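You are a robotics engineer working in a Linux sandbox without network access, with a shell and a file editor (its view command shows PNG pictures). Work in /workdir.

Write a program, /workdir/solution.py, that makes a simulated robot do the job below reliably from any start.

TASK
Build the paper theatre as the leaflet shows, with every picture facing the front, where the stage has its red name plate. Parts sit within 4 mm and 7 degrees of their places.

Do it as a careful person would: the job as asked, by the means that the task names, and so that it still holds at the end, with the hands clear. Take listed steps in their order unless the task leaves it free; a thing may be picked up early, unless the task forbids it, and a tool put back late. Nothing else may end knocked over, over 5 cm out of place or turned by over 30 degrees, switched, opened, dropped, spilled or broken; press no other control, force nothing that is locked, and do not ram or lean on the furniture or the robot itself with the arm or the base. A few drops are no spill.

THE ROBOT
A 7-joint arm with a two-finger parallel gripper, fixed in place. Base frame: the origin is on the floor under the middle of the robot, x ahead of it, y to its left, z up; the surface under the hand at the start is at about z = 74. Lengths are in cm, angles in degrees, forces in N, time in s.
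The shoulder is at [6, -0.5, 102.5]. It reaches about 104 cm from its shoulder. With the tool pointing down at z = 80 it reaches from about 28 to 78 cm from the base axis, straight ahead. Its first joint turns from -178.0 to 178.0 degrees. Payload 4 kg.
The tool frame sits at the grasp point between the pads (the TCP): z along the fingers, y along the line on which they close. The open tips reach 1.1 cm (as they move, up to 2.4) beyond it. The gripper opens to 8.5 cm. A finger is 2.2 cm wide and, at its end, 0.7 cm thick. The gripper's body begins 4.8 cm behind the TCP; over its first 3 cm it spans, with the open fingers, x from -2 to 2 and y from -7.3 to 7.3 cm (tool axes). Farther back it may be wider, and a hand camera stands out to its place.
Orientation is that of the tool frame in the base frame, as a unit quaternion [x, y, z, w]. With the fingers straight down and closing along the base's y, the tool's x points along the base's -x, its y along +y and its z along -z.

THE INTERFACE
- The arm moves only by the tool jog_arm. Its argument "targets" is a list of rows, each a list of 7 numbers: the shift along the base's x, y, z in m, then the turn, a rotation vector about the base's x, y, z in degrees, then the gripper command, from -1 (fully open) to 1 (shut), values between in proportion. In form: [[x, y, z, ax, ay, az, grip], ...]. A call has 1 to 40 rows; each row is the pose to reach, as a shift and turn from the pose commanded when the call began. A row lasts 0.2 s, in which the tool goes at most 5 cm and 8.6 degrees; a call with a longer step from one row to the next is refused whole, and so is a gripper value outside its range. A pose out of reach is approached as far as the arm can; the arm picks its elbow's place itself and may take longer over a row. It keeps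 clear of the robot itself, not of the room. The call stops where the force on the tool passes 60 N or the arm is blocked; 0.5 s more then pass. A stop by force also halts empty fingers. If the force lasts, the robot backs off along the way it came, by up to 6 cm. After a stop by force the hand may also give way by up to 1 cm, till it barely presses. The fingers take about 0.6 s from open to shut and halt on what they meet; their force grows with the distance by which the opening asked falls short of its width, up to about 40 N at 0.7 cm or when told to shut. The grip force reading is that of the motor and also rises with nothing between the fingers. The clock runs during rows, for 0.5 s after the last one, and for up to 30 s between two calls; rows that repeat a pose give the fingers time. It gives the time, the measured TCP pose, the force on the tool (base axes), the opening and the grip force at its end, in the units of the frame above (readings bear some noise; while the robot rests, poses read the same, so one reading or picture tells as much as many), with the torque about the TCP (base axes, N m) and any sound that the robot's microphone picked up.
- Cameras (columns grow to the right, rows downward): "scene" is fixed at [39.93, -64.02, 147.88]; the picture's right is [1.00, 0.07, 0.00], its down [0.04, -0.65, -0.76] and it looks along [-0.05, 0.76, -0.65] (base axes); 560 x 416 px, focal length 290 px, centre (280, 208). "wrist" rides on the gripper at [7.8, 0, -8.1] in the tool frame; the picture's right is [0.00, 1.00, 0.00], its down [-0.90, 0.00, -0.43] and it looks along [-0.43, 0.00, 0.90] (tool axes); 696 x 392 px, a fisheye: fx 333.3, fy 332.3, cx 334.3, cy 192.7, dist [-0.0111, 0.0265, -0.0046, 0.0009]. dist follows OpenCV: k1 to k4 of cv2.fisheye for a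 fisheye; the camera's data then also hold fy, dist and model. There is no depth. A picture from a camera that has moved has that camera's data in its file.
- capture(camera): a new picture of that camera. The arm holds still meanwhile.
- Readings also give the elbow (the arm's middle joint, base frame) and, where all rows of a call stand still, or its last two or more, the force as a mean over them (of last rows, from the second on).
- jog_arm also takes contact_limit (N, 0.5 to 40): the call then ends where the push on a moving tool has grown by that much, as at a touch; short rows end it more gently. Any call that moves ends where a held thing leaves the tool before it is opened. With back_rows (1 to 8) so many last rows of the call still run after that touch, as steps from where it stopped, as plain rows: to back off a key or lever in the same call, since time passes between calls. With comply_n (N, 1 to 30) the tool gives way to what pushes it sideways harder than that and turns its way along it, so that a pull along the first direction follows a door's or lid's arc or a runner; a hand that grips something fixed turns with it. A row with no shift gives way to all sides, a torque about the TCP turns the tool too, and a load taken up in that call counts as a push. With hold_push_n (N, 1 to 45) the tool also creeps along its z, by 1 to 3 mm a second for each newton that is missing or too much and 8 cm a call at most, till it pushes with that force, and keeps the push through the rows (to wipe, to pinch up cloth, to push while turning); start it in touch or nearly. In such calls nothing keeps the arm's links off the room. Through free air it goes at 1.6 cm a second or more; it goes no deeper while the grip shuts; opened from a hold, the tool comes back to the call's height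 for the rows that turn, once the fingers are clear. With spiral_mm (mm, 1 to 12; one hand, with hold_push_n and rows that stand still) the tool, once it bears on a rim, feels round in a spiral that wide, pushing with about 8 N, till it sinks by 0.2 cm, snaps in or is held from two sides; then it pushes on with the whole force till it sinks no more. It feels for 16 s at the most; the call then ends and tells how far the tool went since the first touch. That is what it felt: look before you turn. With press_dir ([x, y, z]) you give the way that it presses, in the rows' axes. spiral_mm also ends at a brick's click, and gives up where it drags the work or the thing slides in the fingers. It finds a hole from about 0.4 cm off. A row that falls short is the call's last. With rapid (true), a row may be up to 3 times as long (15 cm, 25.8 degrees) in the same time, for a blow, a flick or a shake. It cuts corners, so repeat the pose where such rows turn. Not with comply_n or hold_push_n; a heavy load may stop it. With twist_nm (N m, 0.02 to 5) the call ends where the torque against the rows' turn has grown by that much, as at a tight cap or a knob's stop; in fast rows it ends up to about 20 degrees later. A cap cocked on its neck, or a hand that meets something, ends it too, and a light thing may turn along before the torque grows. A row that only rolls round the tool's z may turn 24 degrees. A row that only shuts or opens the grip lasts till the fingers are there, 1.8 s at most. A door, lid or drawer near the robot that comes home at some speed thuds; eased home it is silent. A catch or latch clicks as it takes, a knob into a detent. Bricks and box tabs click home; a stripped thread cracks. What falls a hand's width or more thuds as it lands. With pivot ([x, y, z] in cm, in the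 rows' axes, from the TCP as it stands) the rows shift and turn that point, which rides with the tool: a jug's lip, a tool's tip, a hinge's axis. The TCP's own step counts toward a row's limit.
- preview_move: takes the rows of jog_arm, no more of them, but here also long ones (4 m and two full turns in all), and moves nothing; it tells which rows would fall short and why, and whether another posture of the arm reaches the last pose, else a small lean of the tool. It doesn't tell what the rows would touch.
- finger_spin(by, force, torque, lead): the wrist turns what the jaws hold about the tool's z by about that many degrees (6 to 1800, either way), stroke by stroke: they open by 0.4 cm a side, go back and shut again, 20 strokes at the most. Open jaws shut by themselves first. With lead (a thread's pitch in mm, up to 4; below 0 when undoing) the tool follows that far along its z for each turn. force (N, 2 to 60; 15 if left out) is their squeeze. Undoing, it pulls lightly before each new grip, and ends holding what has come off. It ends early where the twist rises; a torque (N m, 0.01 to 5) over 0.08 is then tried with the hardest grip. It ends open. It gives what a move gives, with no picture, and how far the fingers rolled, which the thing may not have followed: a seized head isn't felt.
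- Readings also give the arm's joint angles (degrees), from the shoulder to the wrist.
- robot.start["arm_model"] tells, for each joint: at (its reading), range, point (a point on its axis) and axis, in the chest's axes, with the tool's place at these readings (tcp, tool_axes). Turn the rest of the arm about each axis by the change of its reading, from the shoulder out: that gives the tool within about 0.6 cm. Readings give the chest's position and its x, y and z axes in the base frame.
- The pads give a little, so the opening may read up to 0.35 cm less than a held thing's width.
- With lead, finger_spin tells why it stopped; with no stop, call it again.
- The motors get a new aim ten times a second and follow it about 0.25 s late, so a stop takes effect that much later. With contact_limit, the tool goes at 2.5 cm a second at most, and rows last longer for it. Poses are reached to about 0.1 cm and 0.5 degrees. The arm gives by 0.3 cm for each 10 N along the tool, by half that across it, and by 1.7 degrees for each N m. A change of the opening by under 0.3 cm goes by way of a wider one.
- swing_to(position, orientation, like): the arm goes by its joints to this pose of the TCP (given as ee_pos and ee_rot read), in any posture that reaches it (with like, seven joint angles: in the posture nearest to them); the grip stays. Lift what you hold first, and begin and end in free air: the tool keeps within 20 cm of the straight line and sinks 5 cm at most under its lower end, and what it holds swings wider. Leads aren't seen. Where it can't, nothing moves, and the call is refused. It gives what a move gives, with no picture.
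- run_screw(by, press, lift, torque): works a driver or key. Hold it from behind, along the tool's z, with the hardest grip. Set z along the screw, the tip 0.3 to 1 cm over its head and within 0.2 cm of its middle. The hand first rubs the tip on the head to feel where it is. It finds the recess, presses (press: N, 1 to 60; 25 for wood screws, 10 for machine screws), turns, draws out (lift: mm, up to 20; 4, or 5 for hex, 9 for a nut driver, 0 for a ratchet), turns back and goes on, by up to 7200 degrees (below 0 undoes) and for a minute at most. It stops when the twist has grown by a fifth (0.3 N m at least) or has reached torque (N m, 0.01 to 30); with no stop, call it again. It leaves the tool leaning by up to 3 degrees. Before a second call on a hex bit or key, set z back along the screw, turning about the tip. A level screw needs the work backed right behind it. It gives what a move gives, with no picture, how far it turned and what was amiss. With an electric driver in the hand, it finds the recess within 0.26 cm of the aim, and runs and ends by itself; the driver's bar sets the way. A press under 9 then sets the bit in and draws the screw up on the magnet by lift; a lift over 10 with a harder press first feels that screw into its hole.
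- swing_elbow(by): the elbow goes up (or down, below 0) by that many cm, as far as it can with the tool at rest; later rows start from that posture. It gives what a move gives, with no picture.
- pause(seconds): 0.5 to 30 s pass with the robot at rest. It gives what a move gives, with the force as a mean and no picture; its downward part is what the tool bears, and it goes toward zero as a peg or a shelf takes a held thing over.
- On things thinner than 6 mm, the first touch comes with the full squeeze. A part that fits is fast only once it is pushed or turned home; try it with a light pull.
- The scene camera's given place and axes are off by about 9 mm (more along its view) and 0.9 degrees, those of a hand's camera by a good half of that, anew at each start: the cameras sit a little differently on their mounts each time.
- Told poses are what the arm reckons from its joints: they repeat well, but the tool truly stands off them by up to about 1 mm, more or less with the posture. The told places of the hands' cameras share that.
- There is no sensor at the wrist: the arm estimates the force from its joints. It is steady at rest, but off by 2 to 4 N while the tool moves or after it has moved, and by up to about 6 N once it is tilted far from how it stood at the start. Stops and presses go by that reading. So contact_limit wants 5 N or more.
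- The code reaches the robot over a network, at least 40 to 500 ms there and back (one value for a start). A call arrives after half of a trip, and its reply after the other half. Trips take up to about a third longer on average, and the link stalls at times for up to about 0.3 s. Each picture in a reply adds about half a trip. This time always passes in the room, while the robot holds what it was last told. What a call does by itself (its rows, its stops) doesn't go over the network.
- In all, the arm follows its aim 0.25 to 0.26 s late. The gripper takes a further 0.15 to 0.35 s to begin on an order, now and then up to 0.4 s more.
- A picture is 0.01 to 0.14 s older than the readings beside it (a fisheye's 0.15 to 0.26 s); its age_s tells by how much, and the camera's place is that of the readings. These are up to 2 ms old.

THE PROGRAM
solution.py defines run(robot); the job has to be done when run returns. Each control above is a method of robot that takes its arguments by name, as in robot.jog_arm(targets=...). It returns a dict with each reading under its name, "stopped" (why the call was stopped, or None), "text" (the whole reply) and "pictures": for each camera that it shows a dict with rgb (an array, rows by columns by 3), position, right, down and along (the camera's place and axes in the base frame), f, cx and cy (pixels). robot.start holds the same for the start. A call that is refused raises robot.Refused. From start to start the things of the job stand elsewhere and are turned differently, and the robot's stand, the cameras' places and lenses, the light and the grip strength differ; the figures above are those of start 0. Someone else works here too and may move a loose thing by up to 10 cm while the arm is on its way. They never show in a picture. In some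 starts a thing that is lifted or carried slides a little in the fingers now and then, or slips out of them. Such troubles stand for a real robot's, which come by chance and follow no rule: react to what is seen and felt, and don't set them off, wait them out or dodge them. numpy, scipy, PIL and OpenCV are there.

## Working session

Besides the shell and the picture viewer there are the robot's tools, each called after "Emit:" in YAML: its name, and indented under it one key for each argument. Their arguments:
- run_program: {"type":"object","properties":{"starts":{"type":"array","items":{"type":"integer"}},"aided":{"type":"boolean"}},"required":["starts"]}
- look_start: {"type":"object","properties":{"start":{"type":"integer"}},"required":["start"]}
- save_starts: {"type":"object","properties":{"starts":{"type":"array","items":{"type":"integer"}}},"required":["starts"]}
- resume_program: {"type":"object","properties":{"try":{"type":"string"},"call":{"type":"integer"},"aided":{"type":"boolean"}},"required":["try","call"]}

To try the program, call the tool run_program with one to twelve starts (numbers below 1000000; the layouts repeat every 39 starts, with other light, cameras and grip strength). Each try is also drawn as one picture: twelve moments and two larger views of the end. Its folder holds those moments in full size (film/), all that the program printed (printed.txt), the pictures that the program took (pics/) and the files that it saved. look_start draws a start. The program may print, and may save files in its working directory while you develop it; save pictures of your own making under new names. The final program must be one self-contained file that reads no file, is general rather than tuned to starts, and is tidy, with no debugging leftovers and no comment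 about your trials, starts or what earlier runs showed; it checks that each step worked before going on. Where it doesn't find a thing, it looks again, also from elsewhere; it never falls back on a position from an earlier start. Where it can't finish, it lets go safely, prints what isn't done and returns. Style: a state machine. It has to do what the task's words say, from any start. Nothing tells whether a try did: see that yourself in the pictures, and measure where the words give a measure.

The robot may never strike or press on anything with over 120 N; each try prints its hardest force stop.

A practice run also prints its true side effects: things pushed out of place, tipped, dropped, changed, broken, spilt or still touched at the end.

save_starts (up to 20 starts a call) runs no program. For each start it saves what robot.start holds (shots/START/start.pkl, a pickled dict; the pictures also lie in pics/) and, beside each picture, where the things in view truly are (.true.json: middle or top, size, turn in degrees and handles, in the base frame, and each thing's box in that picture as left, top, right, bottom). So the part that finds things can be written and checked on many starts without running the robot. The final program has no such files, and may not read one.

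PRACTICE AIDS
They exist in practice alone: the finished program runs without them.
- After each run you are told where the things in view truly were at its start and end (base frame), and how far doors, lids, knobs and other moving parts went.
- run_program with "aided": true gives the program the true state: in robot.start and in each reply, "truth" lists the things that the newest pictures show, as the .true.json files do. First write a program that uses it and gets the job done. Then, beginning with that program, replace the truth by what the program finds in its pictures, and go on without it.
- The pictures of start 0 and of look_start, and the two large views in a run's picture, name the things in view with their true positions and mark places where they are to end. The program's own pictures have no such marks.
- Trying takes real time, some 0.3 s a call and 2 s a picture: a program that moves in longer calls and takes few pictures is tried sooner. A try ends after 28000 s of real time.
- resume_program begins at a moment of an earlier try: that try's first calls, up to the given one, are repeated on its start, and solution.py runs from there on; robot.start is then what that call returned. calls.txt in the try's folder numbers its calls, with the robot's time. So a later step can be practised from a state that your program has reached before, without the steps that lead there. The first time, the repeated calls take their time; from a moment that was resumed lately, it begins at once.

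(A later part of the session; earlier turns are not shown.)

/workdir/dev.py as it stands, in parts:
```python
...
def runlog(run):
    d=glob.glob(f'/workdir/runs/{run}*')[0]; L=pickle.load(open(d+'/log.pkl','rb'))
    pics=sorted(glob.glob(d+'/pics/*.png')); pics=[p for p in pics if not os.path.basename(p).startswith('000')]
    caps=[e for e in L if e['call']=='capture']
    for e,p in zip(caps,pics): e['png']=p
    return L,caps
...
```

View /workdir/v/a.png

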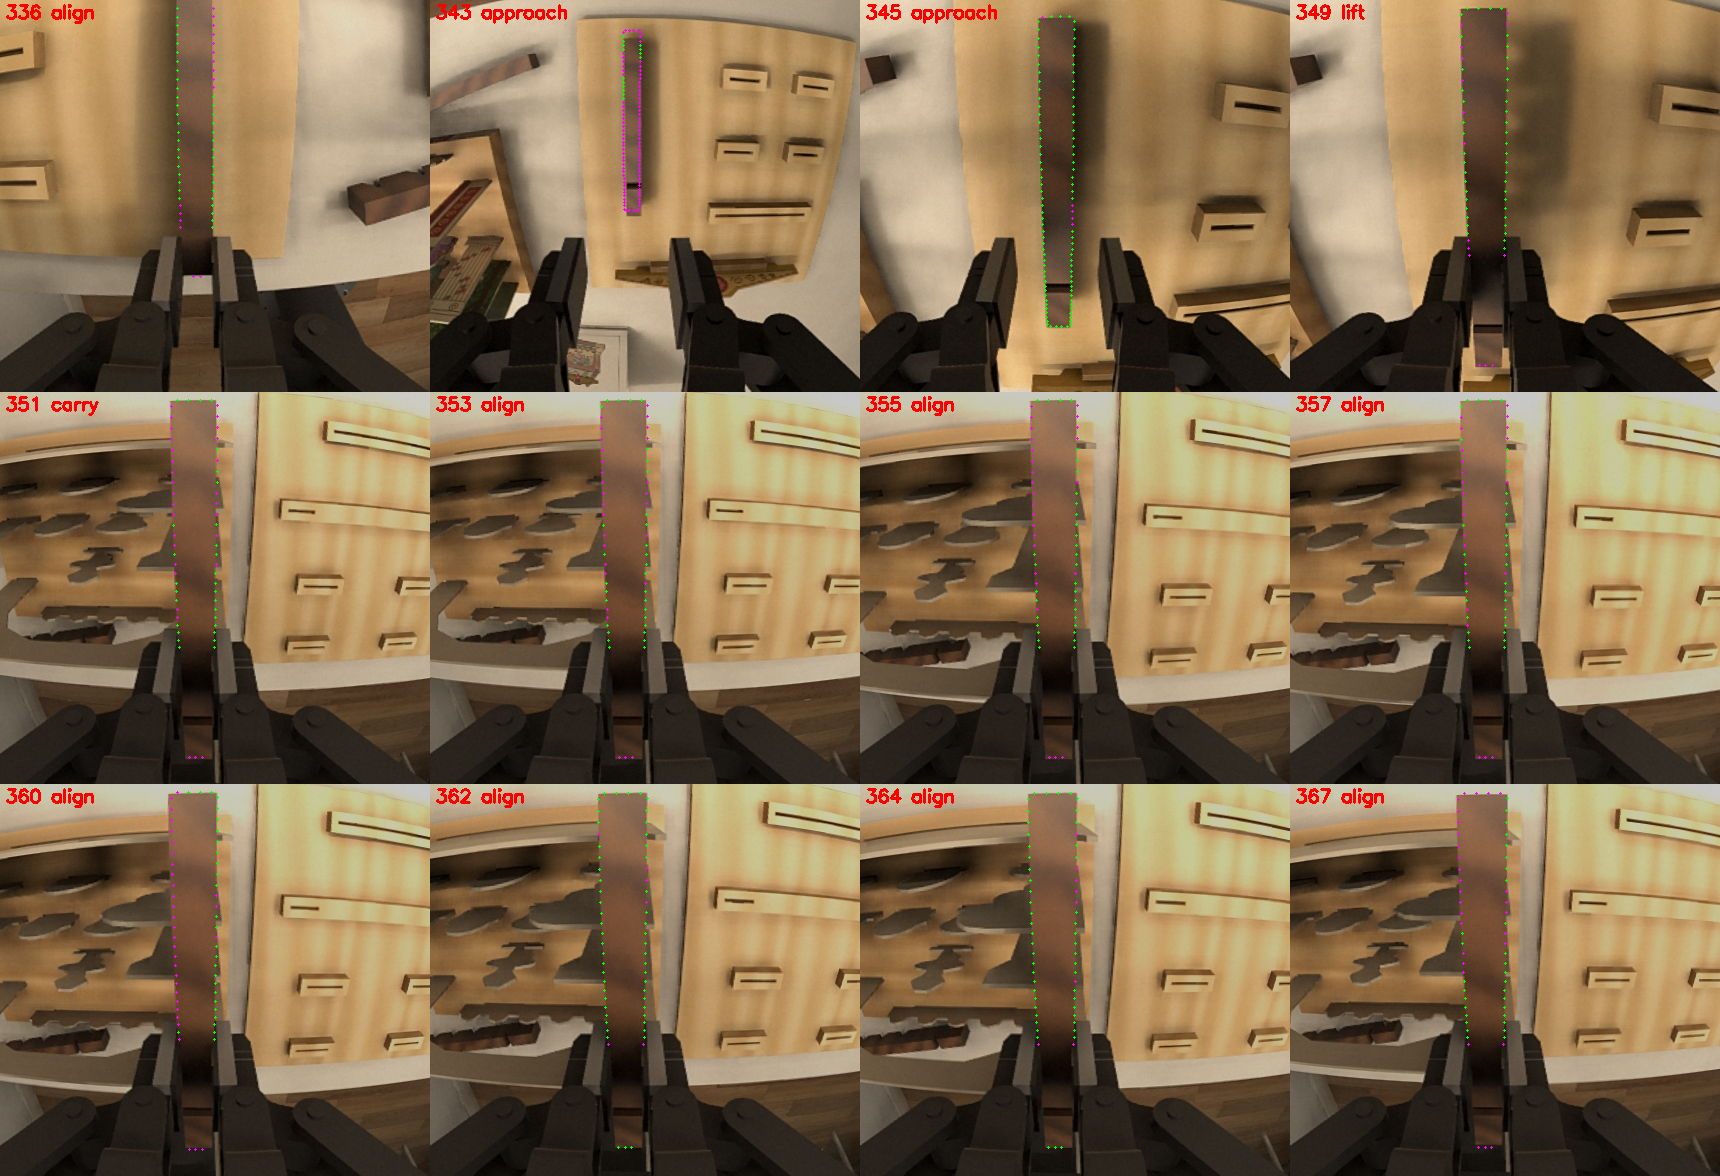

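```bash
cd /workdir && export OMP_NUM_THREADS=1 OPENBLAS_NUM_THREADS=1; cat > t43.py <<'E'
from t20 import *
L,C=runlog(sys.argv[1]); lo,hi=int(sys.argv[2]),int(sys.argv[3])
for e in L:
    if not lo<=e['n']<=hi: continue
    s=e['state']
    if e['call']=='capture':
        T=e['truth']; row=''
        for t in T:
            if any(k in t['name'] for k in sys.argv[4:]): row+=' | %s %s y%s t%s'%(t['name'][:8],t['centre'],t['yaw'],t['tilt'])
        print(e['n'],row)
    elif e['tag'] in('insert',): print(e['n'],e['tag'],s['ee_pos'],s['ft_force'],s.get('moment'),s['stopped'])
E
timeout 300 python t43.py 029_start164 355 457 stage arch backdrop "right tree" "right col" | cut -c1-330; sed -n 1,30p t20.py
```

```text
355  | theatre  [67.5, 3.4, 75.3] y-89.0 t0 | garden b [74.5, 3.5, 81.6] y-89.0 t0 | stage ar [63.1, 3.4, 81.6] y-89.0 t0
357  | theatre  [67.5, 3.4, 75.3] y-89.0 t0 | garden b [74.5, 3.5, 81.6] y-89.0 t0 | stage ar [63.1, 3.4, 81.6] y-89.0 t0
358 insert [67.36, -4.73, 90.23] [-0.9, 0.3, 10.2] [-0.08, -0.35, -0.15] None
360  | theatre  [67.5, 3.4, 75.3] y-89.0 t0 | garden b [74.5, 3.5, 81.6] y-89.0 t0 | stage ar [63.1, 3.4, 81.6] y-89.0 t0
362  | theatre  [67.5, 3.4, 75.3] y-89.0 t0 | garden b [74.5, 3.5, 81.6] y-89.0 t0 | stage ar [63.1, 3.4, 81.6] y-89.0 t0
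364  | theatre  [67.5, 3.4, 75.3] y-89.0 t0 | garden b [74.5, 3.5, 81.6] y-89.0 t0 | stage ar [63.1, 3.4, 81.6] y-89.0 t0
365 insert [67.46, -4.74, 90.3] [0.5, 0.8, 1.5] [-0.28, 0.24, 0.14] stopped in row 17: the force on the tool changed by as much as was asked; the commanded pose now lies on the row's line, as far along as the tool got
367  | theatre  [67.5, 3.4, 75.3] y-89.0 t0 | garden b [74.5, 3.5, 81.6] y-89.0 t0 | stage ar [63.2, 3.4, 81.6] y-89.0 t1
369  | theatre  [67.5, 3.4, 75.3] y-89.0 t0 | garden b [74.5, 3.5, 81.6] y-89.0 t0 | stage ar [63.2, 3.4, 81.6] y-89.0 t1
371  | theatre  [67.5, 3.4, 75.3] y-89.0 t0 | garden b [74.5, 3.5, 81.6] y-89.0 t0 | stage ar [63.2, 3.4, 81.6] y-89.0 t1
372 insert [67.69, -4.76, 90.46] [-0.9, 0.3, 1.7] [0.04, -0.24, -0.05] stopped in row 16: the force on the tool changed by as much as was asked; the commanded pose now lies on the row's line, as far along as the tool got
374  | theatre  [67.5, 3.4, 75.3] y-89.0 t0 | garden b [74.5, 3.5, 81.6] y-89.0 t0 | stage ar [63.3, 3.4, 81.6] y-89.0 t2
376  | theatre  [67.5, 3.4, 75.3] y-89.0 t0 | garden b [74.5, 3.5, 81.6] y-89.0 t0 | stage ar [63.3, 3.4, 81.6] y-89.0 t2
378  | theatre  [67.5, 3.4, 75.3] y-89.0 t0 | garden b [74.5, 3.5, 81.6] y-89.0 t0 | stage ar [63.3, 3.4, 81.6] y-89.0 t2
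379 insert [67.11, -4.74, 90.58] [-2.5, 0.1, -0.7] [-0.02, -0.29, -0.24] stopped in row 16: the force on the tool changed by as much as was asked; the commanded pose now lies on the row's line, as far along as the tool got
381  | theatre  [67.5, 3.4, 75.3] y-89.0 t0 | garden b [74.5, 3.5, 81.6] y-89.0 t0 | stage ar [63.4, 3.4, 81.6] y-89.0 t2
383  | theatre  [67.5, 3.4, 75.3] y-89.0 t0 | garden b [74.5, 3.5, 81.6] y-89.0 t0 | stage ar [63.4, 3.4, 81.6] y-89.0 t2
385  | theatre  [67.5, 3.4, 75.3] y-89.0 t0 | garden b [74.5, 3.5, 81.6] y-89.0 t0 | stage ar [63.4, 3.4, 81.6] y-89.0 t2
386 insert [67.53, -4.91, 90.21] [-1.4, -0.2, 1.8] [0.12, -0.25, -0.04] stopped in row 16: the force on the tool changed by as much as was asked; the commanded pose now lies on the row's line, as far along as the tool got
388  | theatre  [67.5, 3.4, 75.3] y-89.0 t0 | garden b [74.5, 3.5, 81.6] y-89.0 t0 | stage ar [63.3, 3.4, 81.6] y-89.0 t2
390  | theatre  [67.5, 3.4, 75.3] y-89.0 t0 | garden b [74.5, 3.5, 81.6] y-89.0 t0 | stage ar [63.3, 3.4, 81.6] y-89.0 t2
392  | theatre  [67.5, 3.4, 75.3] y-89.0 t0 | garden b [74.5, 3.5, 81.6] y-89.0 t0 | stage ar [63.3, 3.4, 81.6] y-89.0 t2
393 insert [67.6, -4.47, 90.29] [0.1, 0.1, 0.8] [-0.06, 0.03, 0.0] stopped in row 16: the force on the tool changed by as much as was asked; the commanded pose now lies on the row's line, as far along as the tool got
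395  | theatre  [67.5, 3.4, 75.3] y-89.0 t0 | garden b [74.5, 3.5, 81.6] y-89.0 t0 | stage ar [63.3, 3.4, 81.6] y-89.0 t1
397  | theatre  [67.5, 3.4, 75.3] y-89.0 t0 | garden b [74.5, 3.5, 81.6] y-89.0 t0 | stage ar [63.3, 3.4, 81.6] y-89.0 t1
399  | theatre  [67.5, 3.4, 75.3] y-89.0 t0 | garden b [74.5, 3.5, 81.6] y-89.0 t0 | stage ar [63.3, 3.4, 81.6] y-89.0 t1
400 insert [68.16, -4.73, 90.42] [-1.2, -0.7, 1.5] [0.07, -0.14, -0.12] stopped in row 16: the force on the tool changed by as much as was asked; the commanded pose now lies on the row's line, as far along as the tool got
402  | theatre  [67.5, 3.4, 75.3] y-89.0 t0 | garden b [74.5, 3.5, 81.6] y-89.0 t0 | stage ar [63.4, 3.4, 81.6] y-89.0 t2
404  | theatre  [67.5, 3.4, 75.3] y-89.0 t0 | garden b [74.5, 3.5, 81.6] y-89.0 t0 | stage ar [63.4, 3.4, 81.6] y-89.0 t2
406  | theatre  [67.5, 3.4, 75.3] y-89.0 t0 | garden b [74.5, 3.5, 81.6] y-89.0 t0 | stage ar [63.4, 3.4, 81.6] y-89.0 t2
407 insert [66.95, -4.74, 90.43] [-0.9, -1.3, 0.7] [0.17, -0.28, -0.07] stopped in row 17: the force on the tool changed by as much as was asked; the commanded pose now lies on the row's line, as far along as the tool got
417  | theatre  [67.5, 3.4, 75.3] y-89.0 t0 | garden b [74.5, 3.5, 81.6] y-89.0 t0 | stage ar [63.4, 3.4, 81.6] y-89.0 t2
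419  | theatre  [67.5, 3.4, 75.3] y-89.0 t0 | garden b [74.5, 3.5, 81.6] y-89.0 t0 | stage ar [63.4, 3.4, 81.6] y-89.0 t2
421  | theatre  [67.5, 3.4, 75.3] y-89.0 t0 | garden b [74.5, 3.5, 81.6] y-89.0 t0 | stage ar [63.4, 3.4, 81.6] y-89.0 t2
423  | theatre  [67.5, 3.4, 75.3] y-89.0 t0 | garden b [74.5, 3.5, 81.6] y-89.0 t0 | stage ar [63.4, 3.4, 81.6] y-89.0 t2
425  | theatre  [67.5, 3.4, 75.3] y-89.0 t0 | garden b [74.5, 3.5, 81.6] y-89.0 t0 | stage ar [63.4, 3.4, 81.6] y-89.0 t2
427  | theatre  [67.5, 3.4, 75.3] y-89.0 t0 | garden b [74.5, 3.5, 81.6] y-89.0 t0 | stage ar [63.4, 3.4, 81.6] y-89.0 t2
432  | theatre  [67.5, 3.4, 75.3] y-89.0 t0 | garden b [74.5, 3.5, 81.6] y-89.0 t0 | stage ar [63.4, 3.4, 81.6] y-89.0 t2
434  | theatre  [67.5, 3.4, 75.3] y-89.0 t0 | garden b [74.5, 3.5, 81.6] y-89.0 t0 | stage ar [63.4, 3.4, 81.6] y-89.0 t2
438  | theatre  [67.5, 3.4, 75.3] y-89.0 t0 | garden b [74.5, 3.5, 81.6] y-89.0 t0 | stage ar [63.4, 3.4, 81.6] y-89.0 t2
441  | theatre  [67.5, 3.4, 75.3] y-89.0 t0 | garden b [74.5, 3.5, 81.6] y-89.0 t0 | stage ar [63.4, 3.4, 81.6] y-89.0 t2
443  | theatre  [67.5, 3.4, 75.3] y-89.0 t0 | garden b [74.5, 3.5, 81.6] y-89.0 t0 | stage ar [63.4, 3.4, 81.6] y-89.0 t2
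445  | theatre  [67.5, 3.4, 75.3] y-89.0 t0 | garden b [74.5, 3.5, 81.6] y-89.0 t0 | stage ar [63.4, 3.4, 81.6] y-89.0 t2
447  | theatre  [67.5, 3.4, 75.3] y-89.0 t0 | garden b [74.5, 3.5, 81.6] y-89.0 t0 | stage ar [63.4, 3.4, 81.6] y-89.0 t2
448 insert [67.34, -4.74, 90.38] [-0.5, 0.6, 0.9] [-0.19, 0.01, -0.04] stopped in row 17: the force on the tool changed by as much as was asked; the commanded pose now lies on the row's line, as far along as the tool got
450  | theatre  [67.5, 3.4, 75.3] y-89.0 t0 | garden b [74.5, 3.5, 81.6] y-89.0 t0 | stage ar [63.4, 3.4, 81.6] y-89.0 t2
452  | theatre  [67.5, 3.4, 75.3] y-89.0 t0 | garden b [74.5, 3.5, 81.6] y-89.0 t0 | stage ar [63.4, 3.4, 81.6] y-89.0 t2
454  | theatre  [67.5, 3.4, 75.3] y-89.0 t0 | garden b [74.5, 3.5, 81.6] y-89.0 t0 | stage ar [63.4, 3.4, 81.6] y-89.0 t2
455 insert [67.32, -4.74, 90.01] [-0.3, -0.2, 6.0] [0.1, 0.26, 0.13] None
456 insert [67.21, -4.73, 90.01] [-1.5, -0.2, 5.2] [0.15, -0.12, 0.03] None
# in-hand pose of the held thing by truth, per look: offset of true centre from belief, in the tool frame
from dev import *
RN={v:k for k,v in NAMES.items()}
def true_of(e,th):
    name=RN.get(th.name) or ('roof beam' if 'beam' in th.name else th.name.split()[1]+' wing')
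    c=at(th.pose,(th.solids[0].low+th.solids[0].high)/2); ts=[t for t in e['truth'] or [] if t['name']==name]
    return (min(ts,key=lambda t:np.linalg.norm(c-t['centre'])),c) if ts else (None,c)
if __name__=='__main__':
  for run in sys.argv[1:]:
    L,C=runlog(run); print(run,'grip',np.median([e['state']['grip_force'] for e in C if e['tag']=='align'])); last=None; 
    for e in C:
        W=cap_world(e); th=W.by.get(e['thing'])
        if th is None or getattr(th.carrier,'name','')!='arm': continue
        t,c=true_of(e,th)
        if t is None: continue
        d=W.by['arm'].pose[:3,:3].T@(np.array(t['centre'])-c); key=(e['thing'],)
        if last is None or last[0]!=key: last=(key,d,t['tilt']); 
        if np.linalg.norm(d-last[1])>0.22 or abs(t['tilt']-last[2])>=2 and 'beam' not in e['thing'] and e['tag']!='carry':
            print('  ',e['n'],e['tag'],e['thing'],'was',last[1].round(2),last[2],'now',d.round(2),'tilt',t['tilt']); last=(key,d,t['tilt'])
```

```bash
cd /workdir && export OMP_NUM_THREADS=1 OPENBLAS_NUM_THREADS=1; timeout 300 python t43.py 029_start164 355 400 wing beam | cut -c1-330; timeout 300 python t43.py 029_start164 445 480 wing beam | cut -c1-330
```

```text
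355  | tree win [71.7, 10.2, 81.4] y-89.0 t1 | tree win [71.8, -3.2, 81.4] y-90.0 t1 | column w [68.9, 10.8, 81.4] y-89.0 t1 | column w [69.0, -3.8, 81.4] y-89.0 t1 | roof bea [55.1, 11.1, 75.1] y12.0 t0 | roof bea [68.8, -4.7, 89.5] y-89.0 t0
357  | tree win [71.7, 10.2, 81.4] y-89.0 t1 | tree win [71.8, -3.2, 81.4] y-90.0 t1 | column w [68.9, 10.8, 81.4] y-89.0 t1 | column w [69.0, -3.8, 81.4] y-89.0 t1 | roof bea [55.1, 11.1, 75.1] y12.0 t0 | roof bea [68.9, -4.7, 89.1] y-89.0 t0
358 insert [67.36, -4.73, 90.23] [-0.9, 0.3, 10.2] [-0.08, -0.35, -0.15] None
360  | tree win [71.7, 10.2, 81.4] y-89.0 t1 | tree win [71.6, -3.2, 81.4] y-90.0 t2 | column w [68.9, 10.8, 81.4] y-89.0 t1 | column w [69.0, -3.8, 81.4] y-90.0 t1 | roof bea [55.1, 11.1, 75.1] y12.0 t0 | roof bea [68.9, -4.8, 89.9] y-90.0 t3
362  | tree win [71.7, 10.2, 81.4] y-89.0 t1 | tree win [71.6, -3.2, 81.4] y-90.0 t2 | column w [68.9, 10.8, 81.4] y-89.0 t1 | column w [69.0, -3.8, 81.4] y-90.0 t1 | roof bea [55.1, 11.1, 75.1] y12.0 t0 | roof bea [68.9, -4.7, 89.4] y-89.0 t0
364  | tree win [71.7, 10.2, 81.4] y-89.0 t1 | tree win [71.6, -3.2, 81.4] y-90.0 t2 | column w [68.9, 10.8, 81.4] y-89.0 t1 | column w [69.0, -3.8, 81.4] y-90.0 t1 | roof bea [55.1, 11.1, 75.1] y12.0 t0 | roof bea [68.9, -4.7, 89.1] y-89.0 t0
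365 insert [67.46, -4.74, 90.3] [0.5, 0.8, 1.5] [-0.28, 0.24, 0.14] stopped in row 17: the force on the tool changed by as much as was asked; the commanded pose now lies on the row's line, as far along as the tool got
367  | tree win [71.7, 10.2, 81.4] y-89.0 t1 | tree win [71.7, -3.2, 81.4] y-90.0 t1 | column w [68.9, 10.8, 81.4] y-89.0 t1 | column w [69.0, -3.8, 81.4] y-90.0 t1 | roof bea [55.1, 11.1, 75.1] y12.0 t0 | roof bea [69.1, -4.8, 90.8] y-90.0 t3
369  | tree win [71.7, 10.2, 81.4] y-89.0 t1 | tree win [71.7, -3.2, 81.4] y-90.0 t1 | column w [68.9, 10.8, 81.4] y-89.0 t1 | column w [69.0, -3.8, 81.4] y-90.0 t1 | roof bea [55.1, 11.1, 75.1] y12.0 t0 | roof bea [69.2, -4.7, 89.5] y-90.0 t2
371  | tree win [71.7, 10.2, 81.4] y-89.0 t1 | tree win [71.7, -3.2, 81.4] y-90.0 t1 | column w [68.9, 10.8, 81.4] y-89.0 t1 | column w [69.0, -3.8, 81.4] y-90.0 t1 | roof bea [55.1, 11.1, 75.1] y12.0 t0 | roof bea [69.2, -4.8, 89.2] y-90.0 t2
372 insert [67.69, -4.76, 90.46] [-0.9, 0.3, 1.7] [0.04, -0.24, -0.05] stopped in row 16: the force on the tool changed by as much as was asked; the commanded pose now lies on the row's line, as far along as the tool got
374  | tree win [71.7, 10.2, 81.4] y-89.0 t1 | tree win [71.6, -3.2, 81.4] y-90.0 t2 | column w [68.9, 10.8, 81.4] y-89.0 t1 | column w [68.9, -3.8, 81.4] y-90.0 t1 | roof bea [55.1, 11.1, 75.1] y12.0 t0 | roof bea [69.2, -4.7, 90.8] y-89.0 t2
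376  | tree win [71.7, 10.2, 81.4] y-89.0 t1 | tree win [71.6, -3.2, 81.4] y-90.0 t2 | column w [68.9, 10.8, 81.4] y-89.0 t1 | column w [68.9, -3.8, 81.4] y-90.0 t1 | roof bea [55.1, 11.1, 75.1] y12.0 t0 | roof bea [68.6, -4.7, 89.5] y-89.0 t2
378  | tree win [71.7, 10.2, 81.4] y-89.0 t1 | tree win [71.6, -3.2, 81.4] y-90.0 t2 | column w [68.9, 10.8, 81.4] y-89.0 t1 | column w [68.9, -3.8, 81.4] y-90.0 t1 | roof bea [55.1, 11.1, 75.1] y12.0 t0 | roof bea [68.6, -4.7, 89.1] y-89.0 t2
379 insert [67.11, -4.74, 90.58] [-2.5, 0.1, -0.7] [-0.02, -0.29, -0.24] stopped in row 16: the force on the tool changed by as much as was asked; the commanded pose now lies on the row's line, as far along as the tool got
381  | tree win [71.7, 10.2, 81.4] y-89.0 t1 | tree win [71.6, -3.2, 81.4] y-89.0 t2 | column w [68.9, 10.8, 81.4] y-89.0 t1 | column w [69.0, -3.8, 81.4] y-90.0 t1 | roof bea [55.1, 11.1, 75.1] y12.0 t0 | roof bea [68.6, -4.8, 91.0] y-90.0 t1
383  | tree win [71.7, 10.2, 81.4] y-89.0 t1 | tree win [71.6, -3.2, 81.4] y-89.0 t2 | column w [68.9, 10.8, 81.4] y-89.0 t1 | column w [69.0, -3.8, 81.4] y-90.0 t1 | roof bea [55.1, 11.1, 75.1] y12.0 t0 | roof bea [68.9, -5.0, 89.6] y-89.0 t1
385  | tree win [71.7, 10.2, 81.4] y-89.0 t1 | tree win [71.6, -3.2, 81.4] y-89.0 t2 | column w [68.9, 10.8, 81.4] y-89.0 t1 | column w [69.0, -3.8, 81.4] y-90.0 t1 | roof bea [55.1, 11.1, 75.1] y12.0 t0 | roof bea [68.9, -5.0, 89.1] y-89.0 t1
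386 insert [67.53, -4.91, 90.21] [-1.4, -0.2, 1.8] [0.12, -0.25, -0.04] stopped in row 16: the force on the tool changed by as much as was asked; the commanded pose now lies on the row's line, as far along as the tool got
388  | tree win [71.7, 10.2, 81.4] y-89.0 t1 | tree win [71.6, -3.2, 81.4] y-90.0 t2 | column w [68.9, 10.8, 81.4] y-89.0 t1 | column w [69.0, -3.8, 81.4] y-90.0 t1 | roof bea [55.1, 11.1, 75.1] y12.0 t0 | roof bea [69.2, -5.0, 90.7] y-90.0 t4
390  | tree win [71.7, 10.2, 81.4] y-89.0 t1 | tree win [71.6, -3.2, 81.4] y-90.0 t2 | column w [68.9, 10.8, 81.4] y-89.0 t1 | column w [69.0, -3.8, 81.4] y-90.0 t1 | roof bea [55.1, 11.1, 75.1] y12.0 t0 | roof bea [68.9, -4.5, 89.5] y-89.0 t0
392  | tree win [71.7, 10.2, 81.4] y-89.0 t1 | tree win [71.6, -3.2, 81.4] y-90.0 t2 | column w [68.9, 10.8, 81.4] y-89.0 t1 | column w [69.0, -3.8, 81.4] y-90.0 t1 | roof bea [55.1, 11.1, 75.1] y12.0 t0 | roof bea [68.8, -4.6, 89.0] y-89.0 t0
393 insert [67.6, -4.47, 90.29] [0.1, 0.1, 0.8] [-0.06, 0.03, 0.0] stopped in row 16: the force on the tool changed by as much as was asked; the commanded pose now lies on the row's line, as far along as the tool got
395  | tree win [71.7, 10.2, 81.4] y-89.0 t1 | tree win [71.6, -3.2, 81.4] y-90.0 t2 | column w [68.9, 10.8, 81.4] y-89.0 t1 | column w [69.0, -3.8, 81.4] y-90.0 t1 | roof bea [55.1, 11.1, 75.1] y12.0 t0 | roof bea [69.1, -4.5, 90.8] y-89.0 t2
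397  | tree win [71.7, 10.2, 81.4] y-89.0 t1 | tree win [71.6, -3.2, 81.4] y-90.0 t2 | column w [68.9, 10.8, 81.4] y-89.0 t1 | column w [69.0, -3.8, 81.4] y-90.0 t1 | roof bea [55.1, 11.1, 75.1] y12.0 t0 | roof bea [69.5, -4.7, 89.5] y-89.0 t1
399  | tree win [71.7, 10.2, 81.4] y-89.0 t1 | tree win [71.6, -3.2, 81.4] y-90.0 t2 | column w [68.9, 10.8, 81.4] y-89.0 t1 | column w [69.0, -3.8, 81.4] y-90.0 t1 | roof bea [55.1, 11.1, 75.1] y12.0 t0 | roof bea [69.4, -4.7, 89.0] y-89.0 t1
400 insert [68.16, -4.73, 90.42] [-1.2, -0.7, 1.5] [0.07, -0.14, -0.12] stopped in row 16: the force on the tool changed by as much as was asked; the commanded pose now lies on the row's line, as far along as the tool got
445  | tree win [71.7, 10.2, 81.4] y-89.0 t1 | tree win [71.6, -3.2, 81.4] y-90.0 t2 | column w [68.9, 10.8, 81.4] y-89.0 t1 | column w [69.0, -3.8, 81.4] y-90.0 t1 | roof bea [55.1, 11.1, 75.1] y12.0 t0 | roof bea [68.9, -4.7, 89.2] y-89.0 t1
447  | tree win [71.7, 10.2, 81.4] y-89.0 t1 | tree win [71.6, -3.2, 81.4] y-90.0 t2 | column w [68.9, 10.8, 81.4] y-89.0 t1 | column w [69.0, -3.8, 81.4] y-90.0 t1 | roof bea [55.1, 11.1, 75.1] y12.0 t0 | roof bea [69.0, -4.7, 88.9] y-89.0 t1
448 insert [67.34, -4.74, 90.38] [-0.5, 0.6, 0.9] [-0.19, 0.01, -0.04] stopped in row 17: the force on the tool changed by as much as was asked; the commanded pose now lies on the row's line, as far along as the tool got
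450  | tree win [71.7, 10.2, 81.4] y-89.0 t1 | tree win [71.7, -3.2, 81.4] y-90.0 t1 | column w [68.9, 10.8, 81.4] y-89.0 t1 | column w [69.1, -3.8, 81.4] y-90.0 t1 | roof bea [55.1, 11.1, 75.1] y12.0 t0 | roof bea [69.2, -4.8, 90.7] y-89.0 t7
452  | tree win [71.7, 10.2, 81.4] y-89.0 t1 | tree win [71.7, -3.2, 81.4] y-90.0 t1 | column w [68.9, 10.8, 81.4] y-89.0 t1 | column w [69.1, -3.8, 81.4] y-90.0 t1 | roof bea [55.1, 11.1, 75.1] y12.0 t0 | roof bea [68.9, -4.7, 89.3] y-89.0 t2
454  | tree win [71.7, 10.2, 81.4] y-89.0 t1 | tree win [71.7, -3.2, 81.4] y-90.0 t1 | column w [68.9, 10.8, 81.4] y-89.0 t1 | column w [69.1, -3.8, 81.4] y-90.0 t1 | roof bea [55.1, 11.1, 75.1] y12.0 t0 | roof bea [68.9, -4.7, 88.8] y-89.0 t2
455 insert [67.32, -4.74, 90.01] [-0.3, -0.2, 6.0] [0.1, 0.26, 0.13] None
456 insert [67.21, -4.73, 90.01] [-1.5, -0.2, 5.2] [0.15, -0.12, 0.03] None
460  | tree win [71.7, 10.2, 81.4] y-89.0 t1 | tree win [71.8, -3.2, 81.4] y-90.0 t1 | column w [68.9, 10.8, 81.4] y-89.0 t1 | column w [69.0, -3.8, 81.4] y-89.0 t1 | roof bea [55.1, 11.1, 75.1] y12.0 t0 | roof bea [68.9, -4.7, 87.7] y-89.0 t0
463  | tree win [71.7, 10.2, 81.4] y-89.0 t1 | tree win [71.8, -3.2, 81.4] y-90.0 t1 | column w [68.9, 10.8, 81.4] y-89.0 t1 | column w [69.0, -3.8, 81.4] y-89.0 t1 | roof bea [55.1, 11.1, 75.1] y12.0 t0 | roof bea [68.9, -4.7, 87.7] y-89.0 t0
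465  | tree win [71.7, 10.2, 81.4] y-89.0 t1 | tree win [71.8, -3.2, 81.4] y-90.0 t1 | column w [68.9, 10.8, 81.4] y-89.0 t1 | column w [69.0, -3.8, 81.4] y-89.0 t1 | roof bea [55.1, 11.1, 75.1] y12.0 t0 | roof bea [68.9, -4.7, 87.7] y-89.0 t0
469  | tree win [71.7, 10.2, 81.4] y-89.0 t1 | tree win [71.8, -3.2, 81.4] y-90.0 t1 | column w [68.9, 10.8, 81.4] y-89.0 t1 | column w [69.0, -3.8, 81.4] y-89.0 t1 | roof bea [55.1, 11.1, 77.0] y12.0 t0 | roof bea [68.9, -4.7, 87.7] y-89.0 t0
471  | tree win [71.7, 10.2, 81.4] y-89.0 t1 | tree win [71.8, -3.2, 81.4] y-90.0 t1 | column w [68.9, 10.8, 81.4] y-89.0 t1 | column w [69.0, -3.8, 81.4] y-89.0 t1 | roof bea [68.7, 11.6, 92.5] y-89.0 t0 | roof bea [68.9, -4.7, 87.7] y-89.0 t0
473  | tree win [71.7, 10.2, 81.4] y-89.0 t1 | tree win [71.8, -3.2, 81.4] y-90.0 t1 | column w [68.9, 10.8, 81.4] y-89.0 t1 | column w [69.0, -3.8, 81.4] y-89.0 t1 | roof bea [68.7, 11.7, 91.8] y-89.0 t0 | roof bea [68.9, -4.7, 87.7] y-89.0 t0
475  | tree win [71.7, 10.2, 81.4] y-89.0 t1 | tree win [71.8, -3.2, 81.4] y-90.0 t1 | column w [68.9, 10.8, 81.4] y-89.0 t1 | column w [69.0, -3.8, 81.4] y-89.0 t1 | roof bea [68.7, 11.7, 89.5] y-89.0 t0 | roof bea [68.9, -4.7, 87.7] y-89.0 t0
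477  | tree win [71.7, 10.2, 81.4] y-89.0 t1 | tree win [71.8, -3.2, 81.4] y-90.0 t1 | column w [68.9, 10.8, 81.4] y-89.0 t1 | column w [69.0, -3.8, 81.4] y-89.0 t1 | roof bea [68.7, 11.7, 89.2] y-89.0 t0 | roof bea [68.9, -4.7, 87.7] y-89.0 t0
478 insert [70.21, 11.77, 89.68] [-0.6, -0.3, 1.7] [-0.02, -0.01, -0.09] None
479 insert [70.18, 11.75, 89.89] [-1.8, -0.3, -1.3] [0.11, -0.08, -0.06] None
```

```bash
cd /workdir && cat build.sh rs.sh auto.py ex6.py z_dev.py; cat src/f_plan.py
```

```text
#!/bin/bash
# usage: build.sh [extra files]  -> solution.py
cd /workdir && cat src/[a-y]_*.py "$@" > solution.py && python3 -m py_compile solution.py
#!/bin/bash
# usage: rs.sh run call -> build a resume driver
cd /workdir && printf "\nRUN='$1'; _N0=$2\n" > v/cfg.py && ./build.sh v/cfg.py ${3:-ex6.py} z_dev.py

import pickle, glob, os
def _which(robot, pattern):
    best = (1e9,)
    for d in glob.glob('/workdir/runs/' + pattern):
        if not os.path.exists(d + '/log.pkl'): continue
        for e in pickle.load(open(d + '/log.pkl', 'rb')):
            s = e['state']
            gap = abs(s['clock'] - robot.start['clock']) / 30 + np.abs(np.array(s['ee_pos']) - robot.start['ee_pos']).sum()
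            if e['call'] != 'capture' and gap < best[0]: best = (gap, os.path.basename(d), e['n'])
    return best[1:]

import pickle
def restore(robot, run, n):
    L = pickle.load(open(f'/workdir/runs/{run}/log.pkl', 'rb'))
    e = [e for e in L if e['call'] == 'capture' and e['n'] <= n + 1][-1]
    job = Job(robot); by = {t.name: t for t in job.world.things}; by['arm'] = job.arm; by['table'] = job.world.table
    for t in job.world.things:
        t.local, c = e['belief'][t.name]; t.carrier = by[c] if c else None
    job.arm.mount[:] = e['mount']; job.calibrated = True; job.by = by
    job.arm.grip = [x for x in L if x['call'] == 'jog_arm' and x['n'] <= n][-1]['kw']['targets'][-1][6]
    return job, e
def run(robot):
    RUN, robot.n = _which(robot, '017_*')
    job, e = restore(robot, RUN, robot.n); W = job.world; thing = job.by[e['thing']]
    for (r, name), T in pickle.load(open('/workdir/strays.pkl', 'rb')).items():
        if r == RUN and job.by[name].pose is None and name != thing.name: job.by[name].put(T, W.table)
    def only(world):
        tr = card_onward(world, thing) if thing in W.cards else beam_onward(world, thing, [beam_seat(1)])
        print('{%s}' % (tr and '%s %s w%.1f c%.0f' % ('seat' if tr.goal.final else tr.goal.carrier.name[:5], tr.grasp.on_rim, tr.grasp.width, tr.cost)), end='')
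        return tr
    globals()['next_transfer'] = only
    choose = job.choose
    job.choose = lambda: job.finish if thing.carrier is W.stage or job.tries[f'pick up the {thing.name}'] >= 5 else choose
    job.work(job.lose(thing, [job.arm.pose[:2, 3]]))


# ---- development only
import pickle as _pickle, time as _time, sys as _sys, traceback as _tb
_LOG = []; _LAST = [None]
def _state():
    f = _sys._getframe(); names = []
    while f:
        if isinstance(f.f_locals.get('self'), Job) and f.f_code.co_name != 'work': names.append(f.f_code.co_name); job = f.f_locals['self']
        f = f.f_back
    if names: _LAST[:] = [job]
    return (names[-1] if names else ''), _LAST[0]
def _tname(job): return job.transfer.thing.name if job.transfer else ''
class Logged:
    def __init__(s, robot):
        s.r = robot; s.start = robot.start; s.Refused = robot.Refused; s.state = robot.start; s.n = globals().get('_N0', 0)
    def __getattr__(s, name):
        f = getattr(s.r, name)
        def call(**kw):
            s.n += 1
            tag, job = _state()
            try: r = f(**kw)
            except s.Refused as why:
                print('<%d %s refused %s>' % (s.n, tag, str(why)[:90])); s.n -= 1; raise
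            e = dict(n=s.n, call=name, tag=tag, thing=_tname(job), cpu=_time.process_time(), lost=[t.name for t in job.lost])
            tr = job.transfer
            if tr: e['tr'] = dict(tool=tr.grasp.tool, entry=tr.grasp.entry, width=tr.grasp.width, rim=tr.grasp.on_rim, goal=tr.goal.local, carrier=tr.goal.carrier.name, depth=tr.goal.depth, final=tr.goal.final, cost=tr.cost, openings=(tr.pick_opening, tr.release_opening), misses=job.misses)
            if name == 'capture':
                p = r['pictures'][kw['camera']]
                e.update(camera=kw['camera'], lens={k: v for k, v in p.items() if k != 'rgb'}, truth=r.get('truth'), mount=job.arm.mount.copy(),
                         belief={t.name: (t.local, getattr(t.carrier, 'name', 'arm' if t.carrier else None)) for t in job.world.things})
            elif name != 'preview_move':
                s.state = {k: v for k, v in r.items() if k not in ('pictures', 'truth')}; e['kw'] = kw
                if r.get('stopped') and 'as was asked' not in r['stopped']: print('[%d %s %s %s]' % (s.n, tag, e['thing'][:9], 'LEFT' if 'left the' in r['stopped'] else r['stopped'][:60]), end='')
            e['state'] = {k: v for k, v in s.state.items() if k not in ('pictures', 'truth', 'arm_model')}
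            if tag in ('survey', 'search', 'retreat', 'put_back', 'lower_back', 'note_miss', 'give_up') and _LOG and _LOG[-1]['tag'] != tag:
                if tag == 'note_miss': print('m' if job.misses else '<%d miss %s>' % (s.n, e['thing'][:9]), end='')
                else: print('<%d %s>%s %s>' % (s.n, _LOG[-1]['tag'], tag, (e['lost'] or [e['thing']])[0][:9]), end='')
            _LOG.append(e)
            return r
        return call
_run = run
def run(robot):
    try:
        _run(Logged(robot))
    except Exception:
        print(_tb.format_exc()[-450:])
    _pickle.dump(_LOG, open('log.pkl', 'wb'))
    print('clock', _LOG[-1]['state']['clock'], 'cpu %.0f' % _time.process_time(), 'calls', len(_LOG))


# ------------------------------------------------------------------ planning


def skin(blocks, step):
    """Points on the faces of these blocks."""
    points = []
    for ranges in blocks:
        low, high = np.array(ranges).T
        grid = np.stack(np.meshgrid(*(np.linspace(a, b, int((b - a) / step) + 2) for a, b in ranges)), -1).reshape(-1, 3)
        points.append(grid[((grid == low) | (grid == high)).any(1)])
    return np.concatenate(points)


BODY = skin([PALM, *WRIST_BLOCKS], 1.4)
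TIGHTEST = -0.14


@cache
def hand_cloud(opening):
    """Points on the hand, and the room that each of them needs."""
    blocks = finger_blocks(opening)
    tips = skin([block for block in blocks if block[2][1] > 0], 0.6)
    rest = np.concatenate([skin([block for block in blocks if block[2][1] <= 0], 1.2), BODY])
    return np.concatenate([tips, rest]), np.repeat([0.12, 0.6], [len(tips), len(rest)])


class Obstacles:
    """The table and the things on it, but for one; also these cards to come, in their seats."""

    def __init__(self, world, but, to_come=()):
        placed = world.solids(but=[but]) + [(card.solids[0], world.stage.pose @ card.seat) for card in to_come]
        self.solids = [(solid, inv(T)) for solid, T in placed]
        corners = np.array([at(T, solid.corners) for solid, T in placed])
        self.low, self.high = corners.min(1) - 1.2, corners.max(1) + 1.2

    def clearance(self, T, opening):
        """The room, up to 0.6 cm, that the hand has to spare at this pose and on its way up from it."""
        cloud, room = hand_cloud(round(opening, 1))
        points = at(T, cloud)
        least = min((points[:, 2] - TABLE_Z - room).min(), 0.6)
        for i in np.flatnonzero(((points.min(0) < self.high) & (points.max(0) > self.low)).all(1)):
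            solid, back = self.solids[i]
            near = np.flatnonzero(points[:, 2] < self.high[i, 2])
            near = near[((points[near, :2] > self.low[i, :2]) & (points[near, :2] < self.high[i, :2])).all(1)]
            if len(near) and least > TIGHTEST:
                swept = points[near] + np.array([[(0, 0, 0)], [(0, 0, 3)]])
                least = min(least, (solid.distance(at(back, swept)) - room[near]).min())
        return least


SLACKS = ((2.0, 0.0), (1.2, 0.3), (0.7, 1.0), (0.5, 2.0))
RELEASE_SLACKS = ((1.2, 0.0), (0.7, 0.5))
CARD_LEANS = (0, -1.5, 1.5)


class Grasp:
    """A way to hold a thing: the tool's pose in the thing's frame, and the width between the pads.
    A skewed grasp comes in at a lean, and the pads turn the thing to themselves as they shut."""

    def __init__(self, tool, width, cost, skew=0, on_rim=False):
        self.tool, self.width, self.cost, self.on_rim = tool, width, cost, on_rim
        self.entry = pose(turn=(skew, 0, 0)) @ tool
        self.slacks = SLACKS[:1] if abs(skew) > 5 else SLACKS[:3] if on_rim else SLACKS


PAD = np.array([(x, 0, -z) for x in np.linspace(-0.99, 0.99, 10) for z in np.arange(0.1, 3.6, 0.2)])


def pinch(solid, frame, width, tip, pitch, side):
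    """The tool in the x-z plane of `frame`, with the finger tips at `tip` there; also the pads' area on the solid."""
    tips = frame @ pose((tip[0], 0, tip[1]), (0, pitch, 0)) @ pose(turn=(0, 0, side)) @ DOWN
    area = 0.044 * (solid.distance(at(inv(solid.place) @ tips, PAD)) < 0).sum()
    return tips @ pose((0, 0, -tip_reach(width))), area


def face_grasps(card, turns=(0,), skews=CARD_LEANS):
    """Grasps on a card's faces, round the edge that is uppermost when it is turned so in its plane; the best first."""
    solid, grasps = card.solids[0], []
    for turn in turns:
        frame = pose(turn=(0, turn, 0))
        corners, centre = at(inv(frame), solid.corners), at(inv(frame), card.spots.mean(0))
        low, high = corners.min(0), corners.max(0)
        heights = np.arange(high[2], low[2], -0.05)
        span = max((high[0] - low[0]) / 2 - 1.4, 0.5)
        for x in (low[0] + high[0]) / 2 + np.linspace(-span, span, 2 * int(np.ceil(span)) + 1):
            top = heights[(solid.distance(at(frame, [(x, 0, z) for z in heights])) < 0).argmax()]
            for pitch, depth, side in product((0, -15, 15, -30, 30, -45, 45), (3.2, 2.5, 1.8, 4.0, 5.0), (0, 180)):
                tip = np.array((x, top)) - depth * heading(90 - pitch)
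                tool, area = pinch(solid, frame, CARD_THICKNESS, tip, pitch, side)
                if area > 2.2 and solid.distance(at(tool, BODY)).min() > 1.0:
                    cost = max(4.6 - area, 0) + 0.3 * abs(x - centre[0]) + abs(pitch) / 15 + 0.4 * abs(depth - 3.2)
                    grasps += [Grasp(tool, CARD_THICKNESS, cost + min(abs(skew), 1.5 + abs(skew) / 10), skew) for skew in skews]
    return sorted(grasps, key=lambda grasp: grasp.cost)


def beam_grasps(beam):
    """Grasps from each of a beam's four long sides, the best first."""
    solid, grasps = beam.solids[0], []
    for roll in (0, 90, 180, 270):
        narrow = roll % 180 == 0
        width, height = BEAM_SIZE[1:] if narrow else BEAM_SIZE[:0:-1]
        frame = pose(turn=(roll, 0, 0))
        for x, pitch, gap, side in product((-6.4, -5.4, -4.0, -2.6, -1.6, 0, 1.5, 4.0, 5.4, 6.4),
                                           (0, -15, 15, -30, 30, -45, 45),
                                           (0.2, 0.6, 1.2) if narrow else (0.2, 0.85), (0, 180)):
            tip = (x, gap - height / 2 + 1.1 * abs(np.sin(np.radians(pitch))))
            tool, area = pinch(solid, frame, width, tip, pitch, side)
            cost = max(3.2 - area, 0) + 0.2 * abs(x + 1.0) + abs(pitch) / 15
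            if area > 0.6:
                grasps += [Grasp(tool, width, cost + abs(skew) / 5, skew)
                           for skew in ((0, -12, 12, -24, 24) if narrow and gap > 1 else (0,))]
    return sorted(grasps, key=lambda grasp: grasp.cost)


STEEPNESS = 0.6


def downward(T):
    return T[2, 2] < -STEEPNESS


def berth(T, width, slacks, obstacles):
    """The cost of having the tool at this pose, and the opening that suits it."""
    effort = max(strain(T), strain(raised(T, 2.0))) if downward(T) else np.inf
    best = (np.inf, 0)
    for slack, cost in slacks if np.isfinite(effort) else ():
        if cost < best[0]:
            room = obstacles.clearance(T, width + slack)
            if room > TIGHTEST and effort > 0:
                room = min(room, *(obstacles.clearance(P, width + slack) for P in plumb_line(T, T[2, 3] + 12)))
            if room > TIGHTEST:
                best = min(best, (cost + 12 * max(0.5 - room, 0) ** 2, width + slack))
    return effort + best[0], best[1]


def backed_off(thing, T, width):
    """The tool drawn back along its fingers till their tips are clear of the thing."""
    between = skin([((-1.1, 1.1), (-width / 2, width / 2), (-2.0, 2.4))], 0.4)
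    while thing.solids[0].distance(at(inv(thing.pose) @ T, between)).min() < 0.9:
        T = T @ pose((0, 0, -0.25))
    return T


class Goal:
    """A pose for a thing in the frame of a carrier, how far it sinks into a slot there, and what it costs."""

    def __init__(self, carrier, local, depth=0.0, cost=0.0, final=False):
        self.carrier, self.local, self.depth, self.cost, self.final = carrier, local, depth, cost, final
        self.berths = {}

    @property
    def pose(self):
        return self.carrier.pose @ self.local

    def berth(self, grasp, obstacles):
        if grasp not in self.berths:
            self.berths[grasp] = berth(self.pose @ grasp.tool, grasp.width, RELEASE_SLACKS, obstacles)
        return self.berths[grasp]


class Transfer:
    """One pick and place."""

    def __init__(self, thing, grasp, goal, openings, cost):
        self.thing, self.grasp, self.goal, self.cost = thing, grasp, goal, cost
        self.pick_opening, self.release_opening = openings


def best_transfer(world, thing, goals, start=None, limit=60.0):
    """The easiest way to bring a thing, from its pose or from another, to one of the goals, if there is one."""
    if not goals:
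        return None
    obstacles, best = Obstacles(world, thing), None
    start, goals = thing.pose if start is None else start, sorted(goals, key=lambda goal: goal.cost)
    pointing = np.array([(grasp.entry[:3, 2], grasp.tool[:3, 2]) for grasp in thing.grasps])
    suited = pointing[:, 1] @ np.array([goal.pose[2, :3] for goal in goals]).T < -STEEPNESS
    for i in np.flatnonzero((pointing[:, 0] @ start[2, :3] < -STEEPNESS) & suited.any(1)):
        grasp, ends = thing.grasps[i], [goals[k] for k in np.flatnonzero(suited[i])]
        if grasp.cost + ends[0].cost >= limit:
            continue
        pick, pick_opening = berth(start @ grasp.entry, grasp.width, grasp.slacks, obstacles)
        for goal in ends:
            if grasp.cost + pick + goal.cost < limit:
                place, release_opening = goal.berth(grasp, obstacles)
                if grasp.cost + pick + goal.cost + place < limit:
                    limit = grasp.cost + pick + goal.cost + place
                    best = Transfer(thing, grasp, goal, (pick_opening, release_opening), limit)
    return best


def card_seats(world, card):
    return [Goal(world.stage, card.seat @ pose(turn=(lean, 0, 0)), card.seat_depth, abs(lean), True) for lean in CARD_LEANS]


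def beam_seat(side):
    return flat(side * BEAM_X, BEAM_Y, BEAM_Z, 90)


def posture(T):
    return "upright" if T[2, 2] > 0.8 else "on end" if abs(T[2, 0]) > 0.8 else "fallen"


def onward_cost(beam, T, obstacles):
    """How hard it would be to take a beam from this pose in a way that brings it nearer to its seat."""
    best, fallen = 30.0, posture(T) == "fallen"
    for grasp in beam.grasps:
        detour = 0 if (abs(grasp.tool[0, 2]) > 0.6 if fallen else downward(grasp.tool)) else 8.0
        if grasp.cost + detour < best and (fallen or not detour):
            best = min(best, grasp.cost + detour + berth(T @ grasp.entry, grasp.width, grasp.slacks, obstacles)[0])
    return best


UPRIGHT = [np.eye(4)]
ON_END = [pose(turn=(0, 90, 0)), pose(turn=(0, -90, 0))]


def free_spots(world, beam, turns):
    """Goals for a beam, turned in one of these ways, on the boards where they have the most room."""
    obstacles, spots = Obstacles(world, beam, [card for card in world.cards[:-1] if card.carrier is not world.stage]), []
    solids = [(solid, back) for solid, back in obstacles.solids if solid.high[2] != BOARD_SIZE[2]]
    axis = np.array([(x, 0, 0) for x in np.linspace(-7, 7, 15)])
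    for board, turn, yaw in product(world.boards.values(), turns, (0, 90, 180, 270)):
        R = pose(turn=(0, 0, yaw)) @ turn
        half = np.abs(R[:3, :3]) @ BEAM_SIZE / 2
        spans = np.array(BOARD_SIZE[:2]) / 2 - half[:2] - 1.2
        places = np.array(list(product(*(np.linspace(-span, span, int(span / 0.4) + 1) for span in spans),
                                       [BOARD_SIZE[2] + half[2]])))
        points = at(board.pose, places[:, None] + at(R, axis))
        room = np.min([solid.distance(at(back, points)).min(1) for solid, back in solids], axis=0)
        for _ in range(3):
            best = room.argmax()
            if room[best] > 2.0:
                spot = Goal(board, pose(places[best]) @ R)
                spot.cost = onward_cost(beam, spot.pose, obstacles) + 4.0 / min(room[best], 6.0)
                spots.append(spot)
            room[np.linalg.norm(places - places[best], axis=1) < 6] = 0
    return [spot for spot in spots if spot.cost < 15]


def beam_aside(world, beam, may_stand):
    """The next step toward having a beam upright on a free spot.  A fallen one gets there by way of its end."""
    if posture(beam.pose) != "fallen":
        return best_transfer(world, beam, free_spots(world, beam, UPRIGHT))
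    rolled = pose(turn=(90 * round(np.degrees(np.arctan2(*beam.pose[2, 1:3])) / 90), 0, 0))
    return (may_stand and best_transfer(world, beam, free_spots(world, beam, ON_END))
            or best_transfer(world, beam, free_spots(world, beam, [rolled])))


def beam_onward(world, beam, seats):
    """The next step toward having a beam in one of these seats."""
    direct = None
    if posture(beam.pose) == "upright":
        direct = best_transfer(world, beam, [Goal(world.stage, seat, NOTCH_DEPTH, final=True) for seat in seats])
    if direct and (direct.cost < 4.5 or beam.carrier is not None):
        return direct
    return beam_aside(world, beam, True) or direct


def hemmed_in(world, beam, card):
    """Whether a beam lies on the stage, or would be much harder to take once this card stands there."""
    if (np.abs((inv(world.stage.pose) @ beam.pose)[:2, 3]) < np.array(STAGE_SIZE[:2]) / 2).all():
        return True
    now, later = (onward_cost(beam, beam.pose, Obstacles(world, beam, to_come)) for to_come in ([], [card]))
    return later > max(now + 1.5, 4.5)
```

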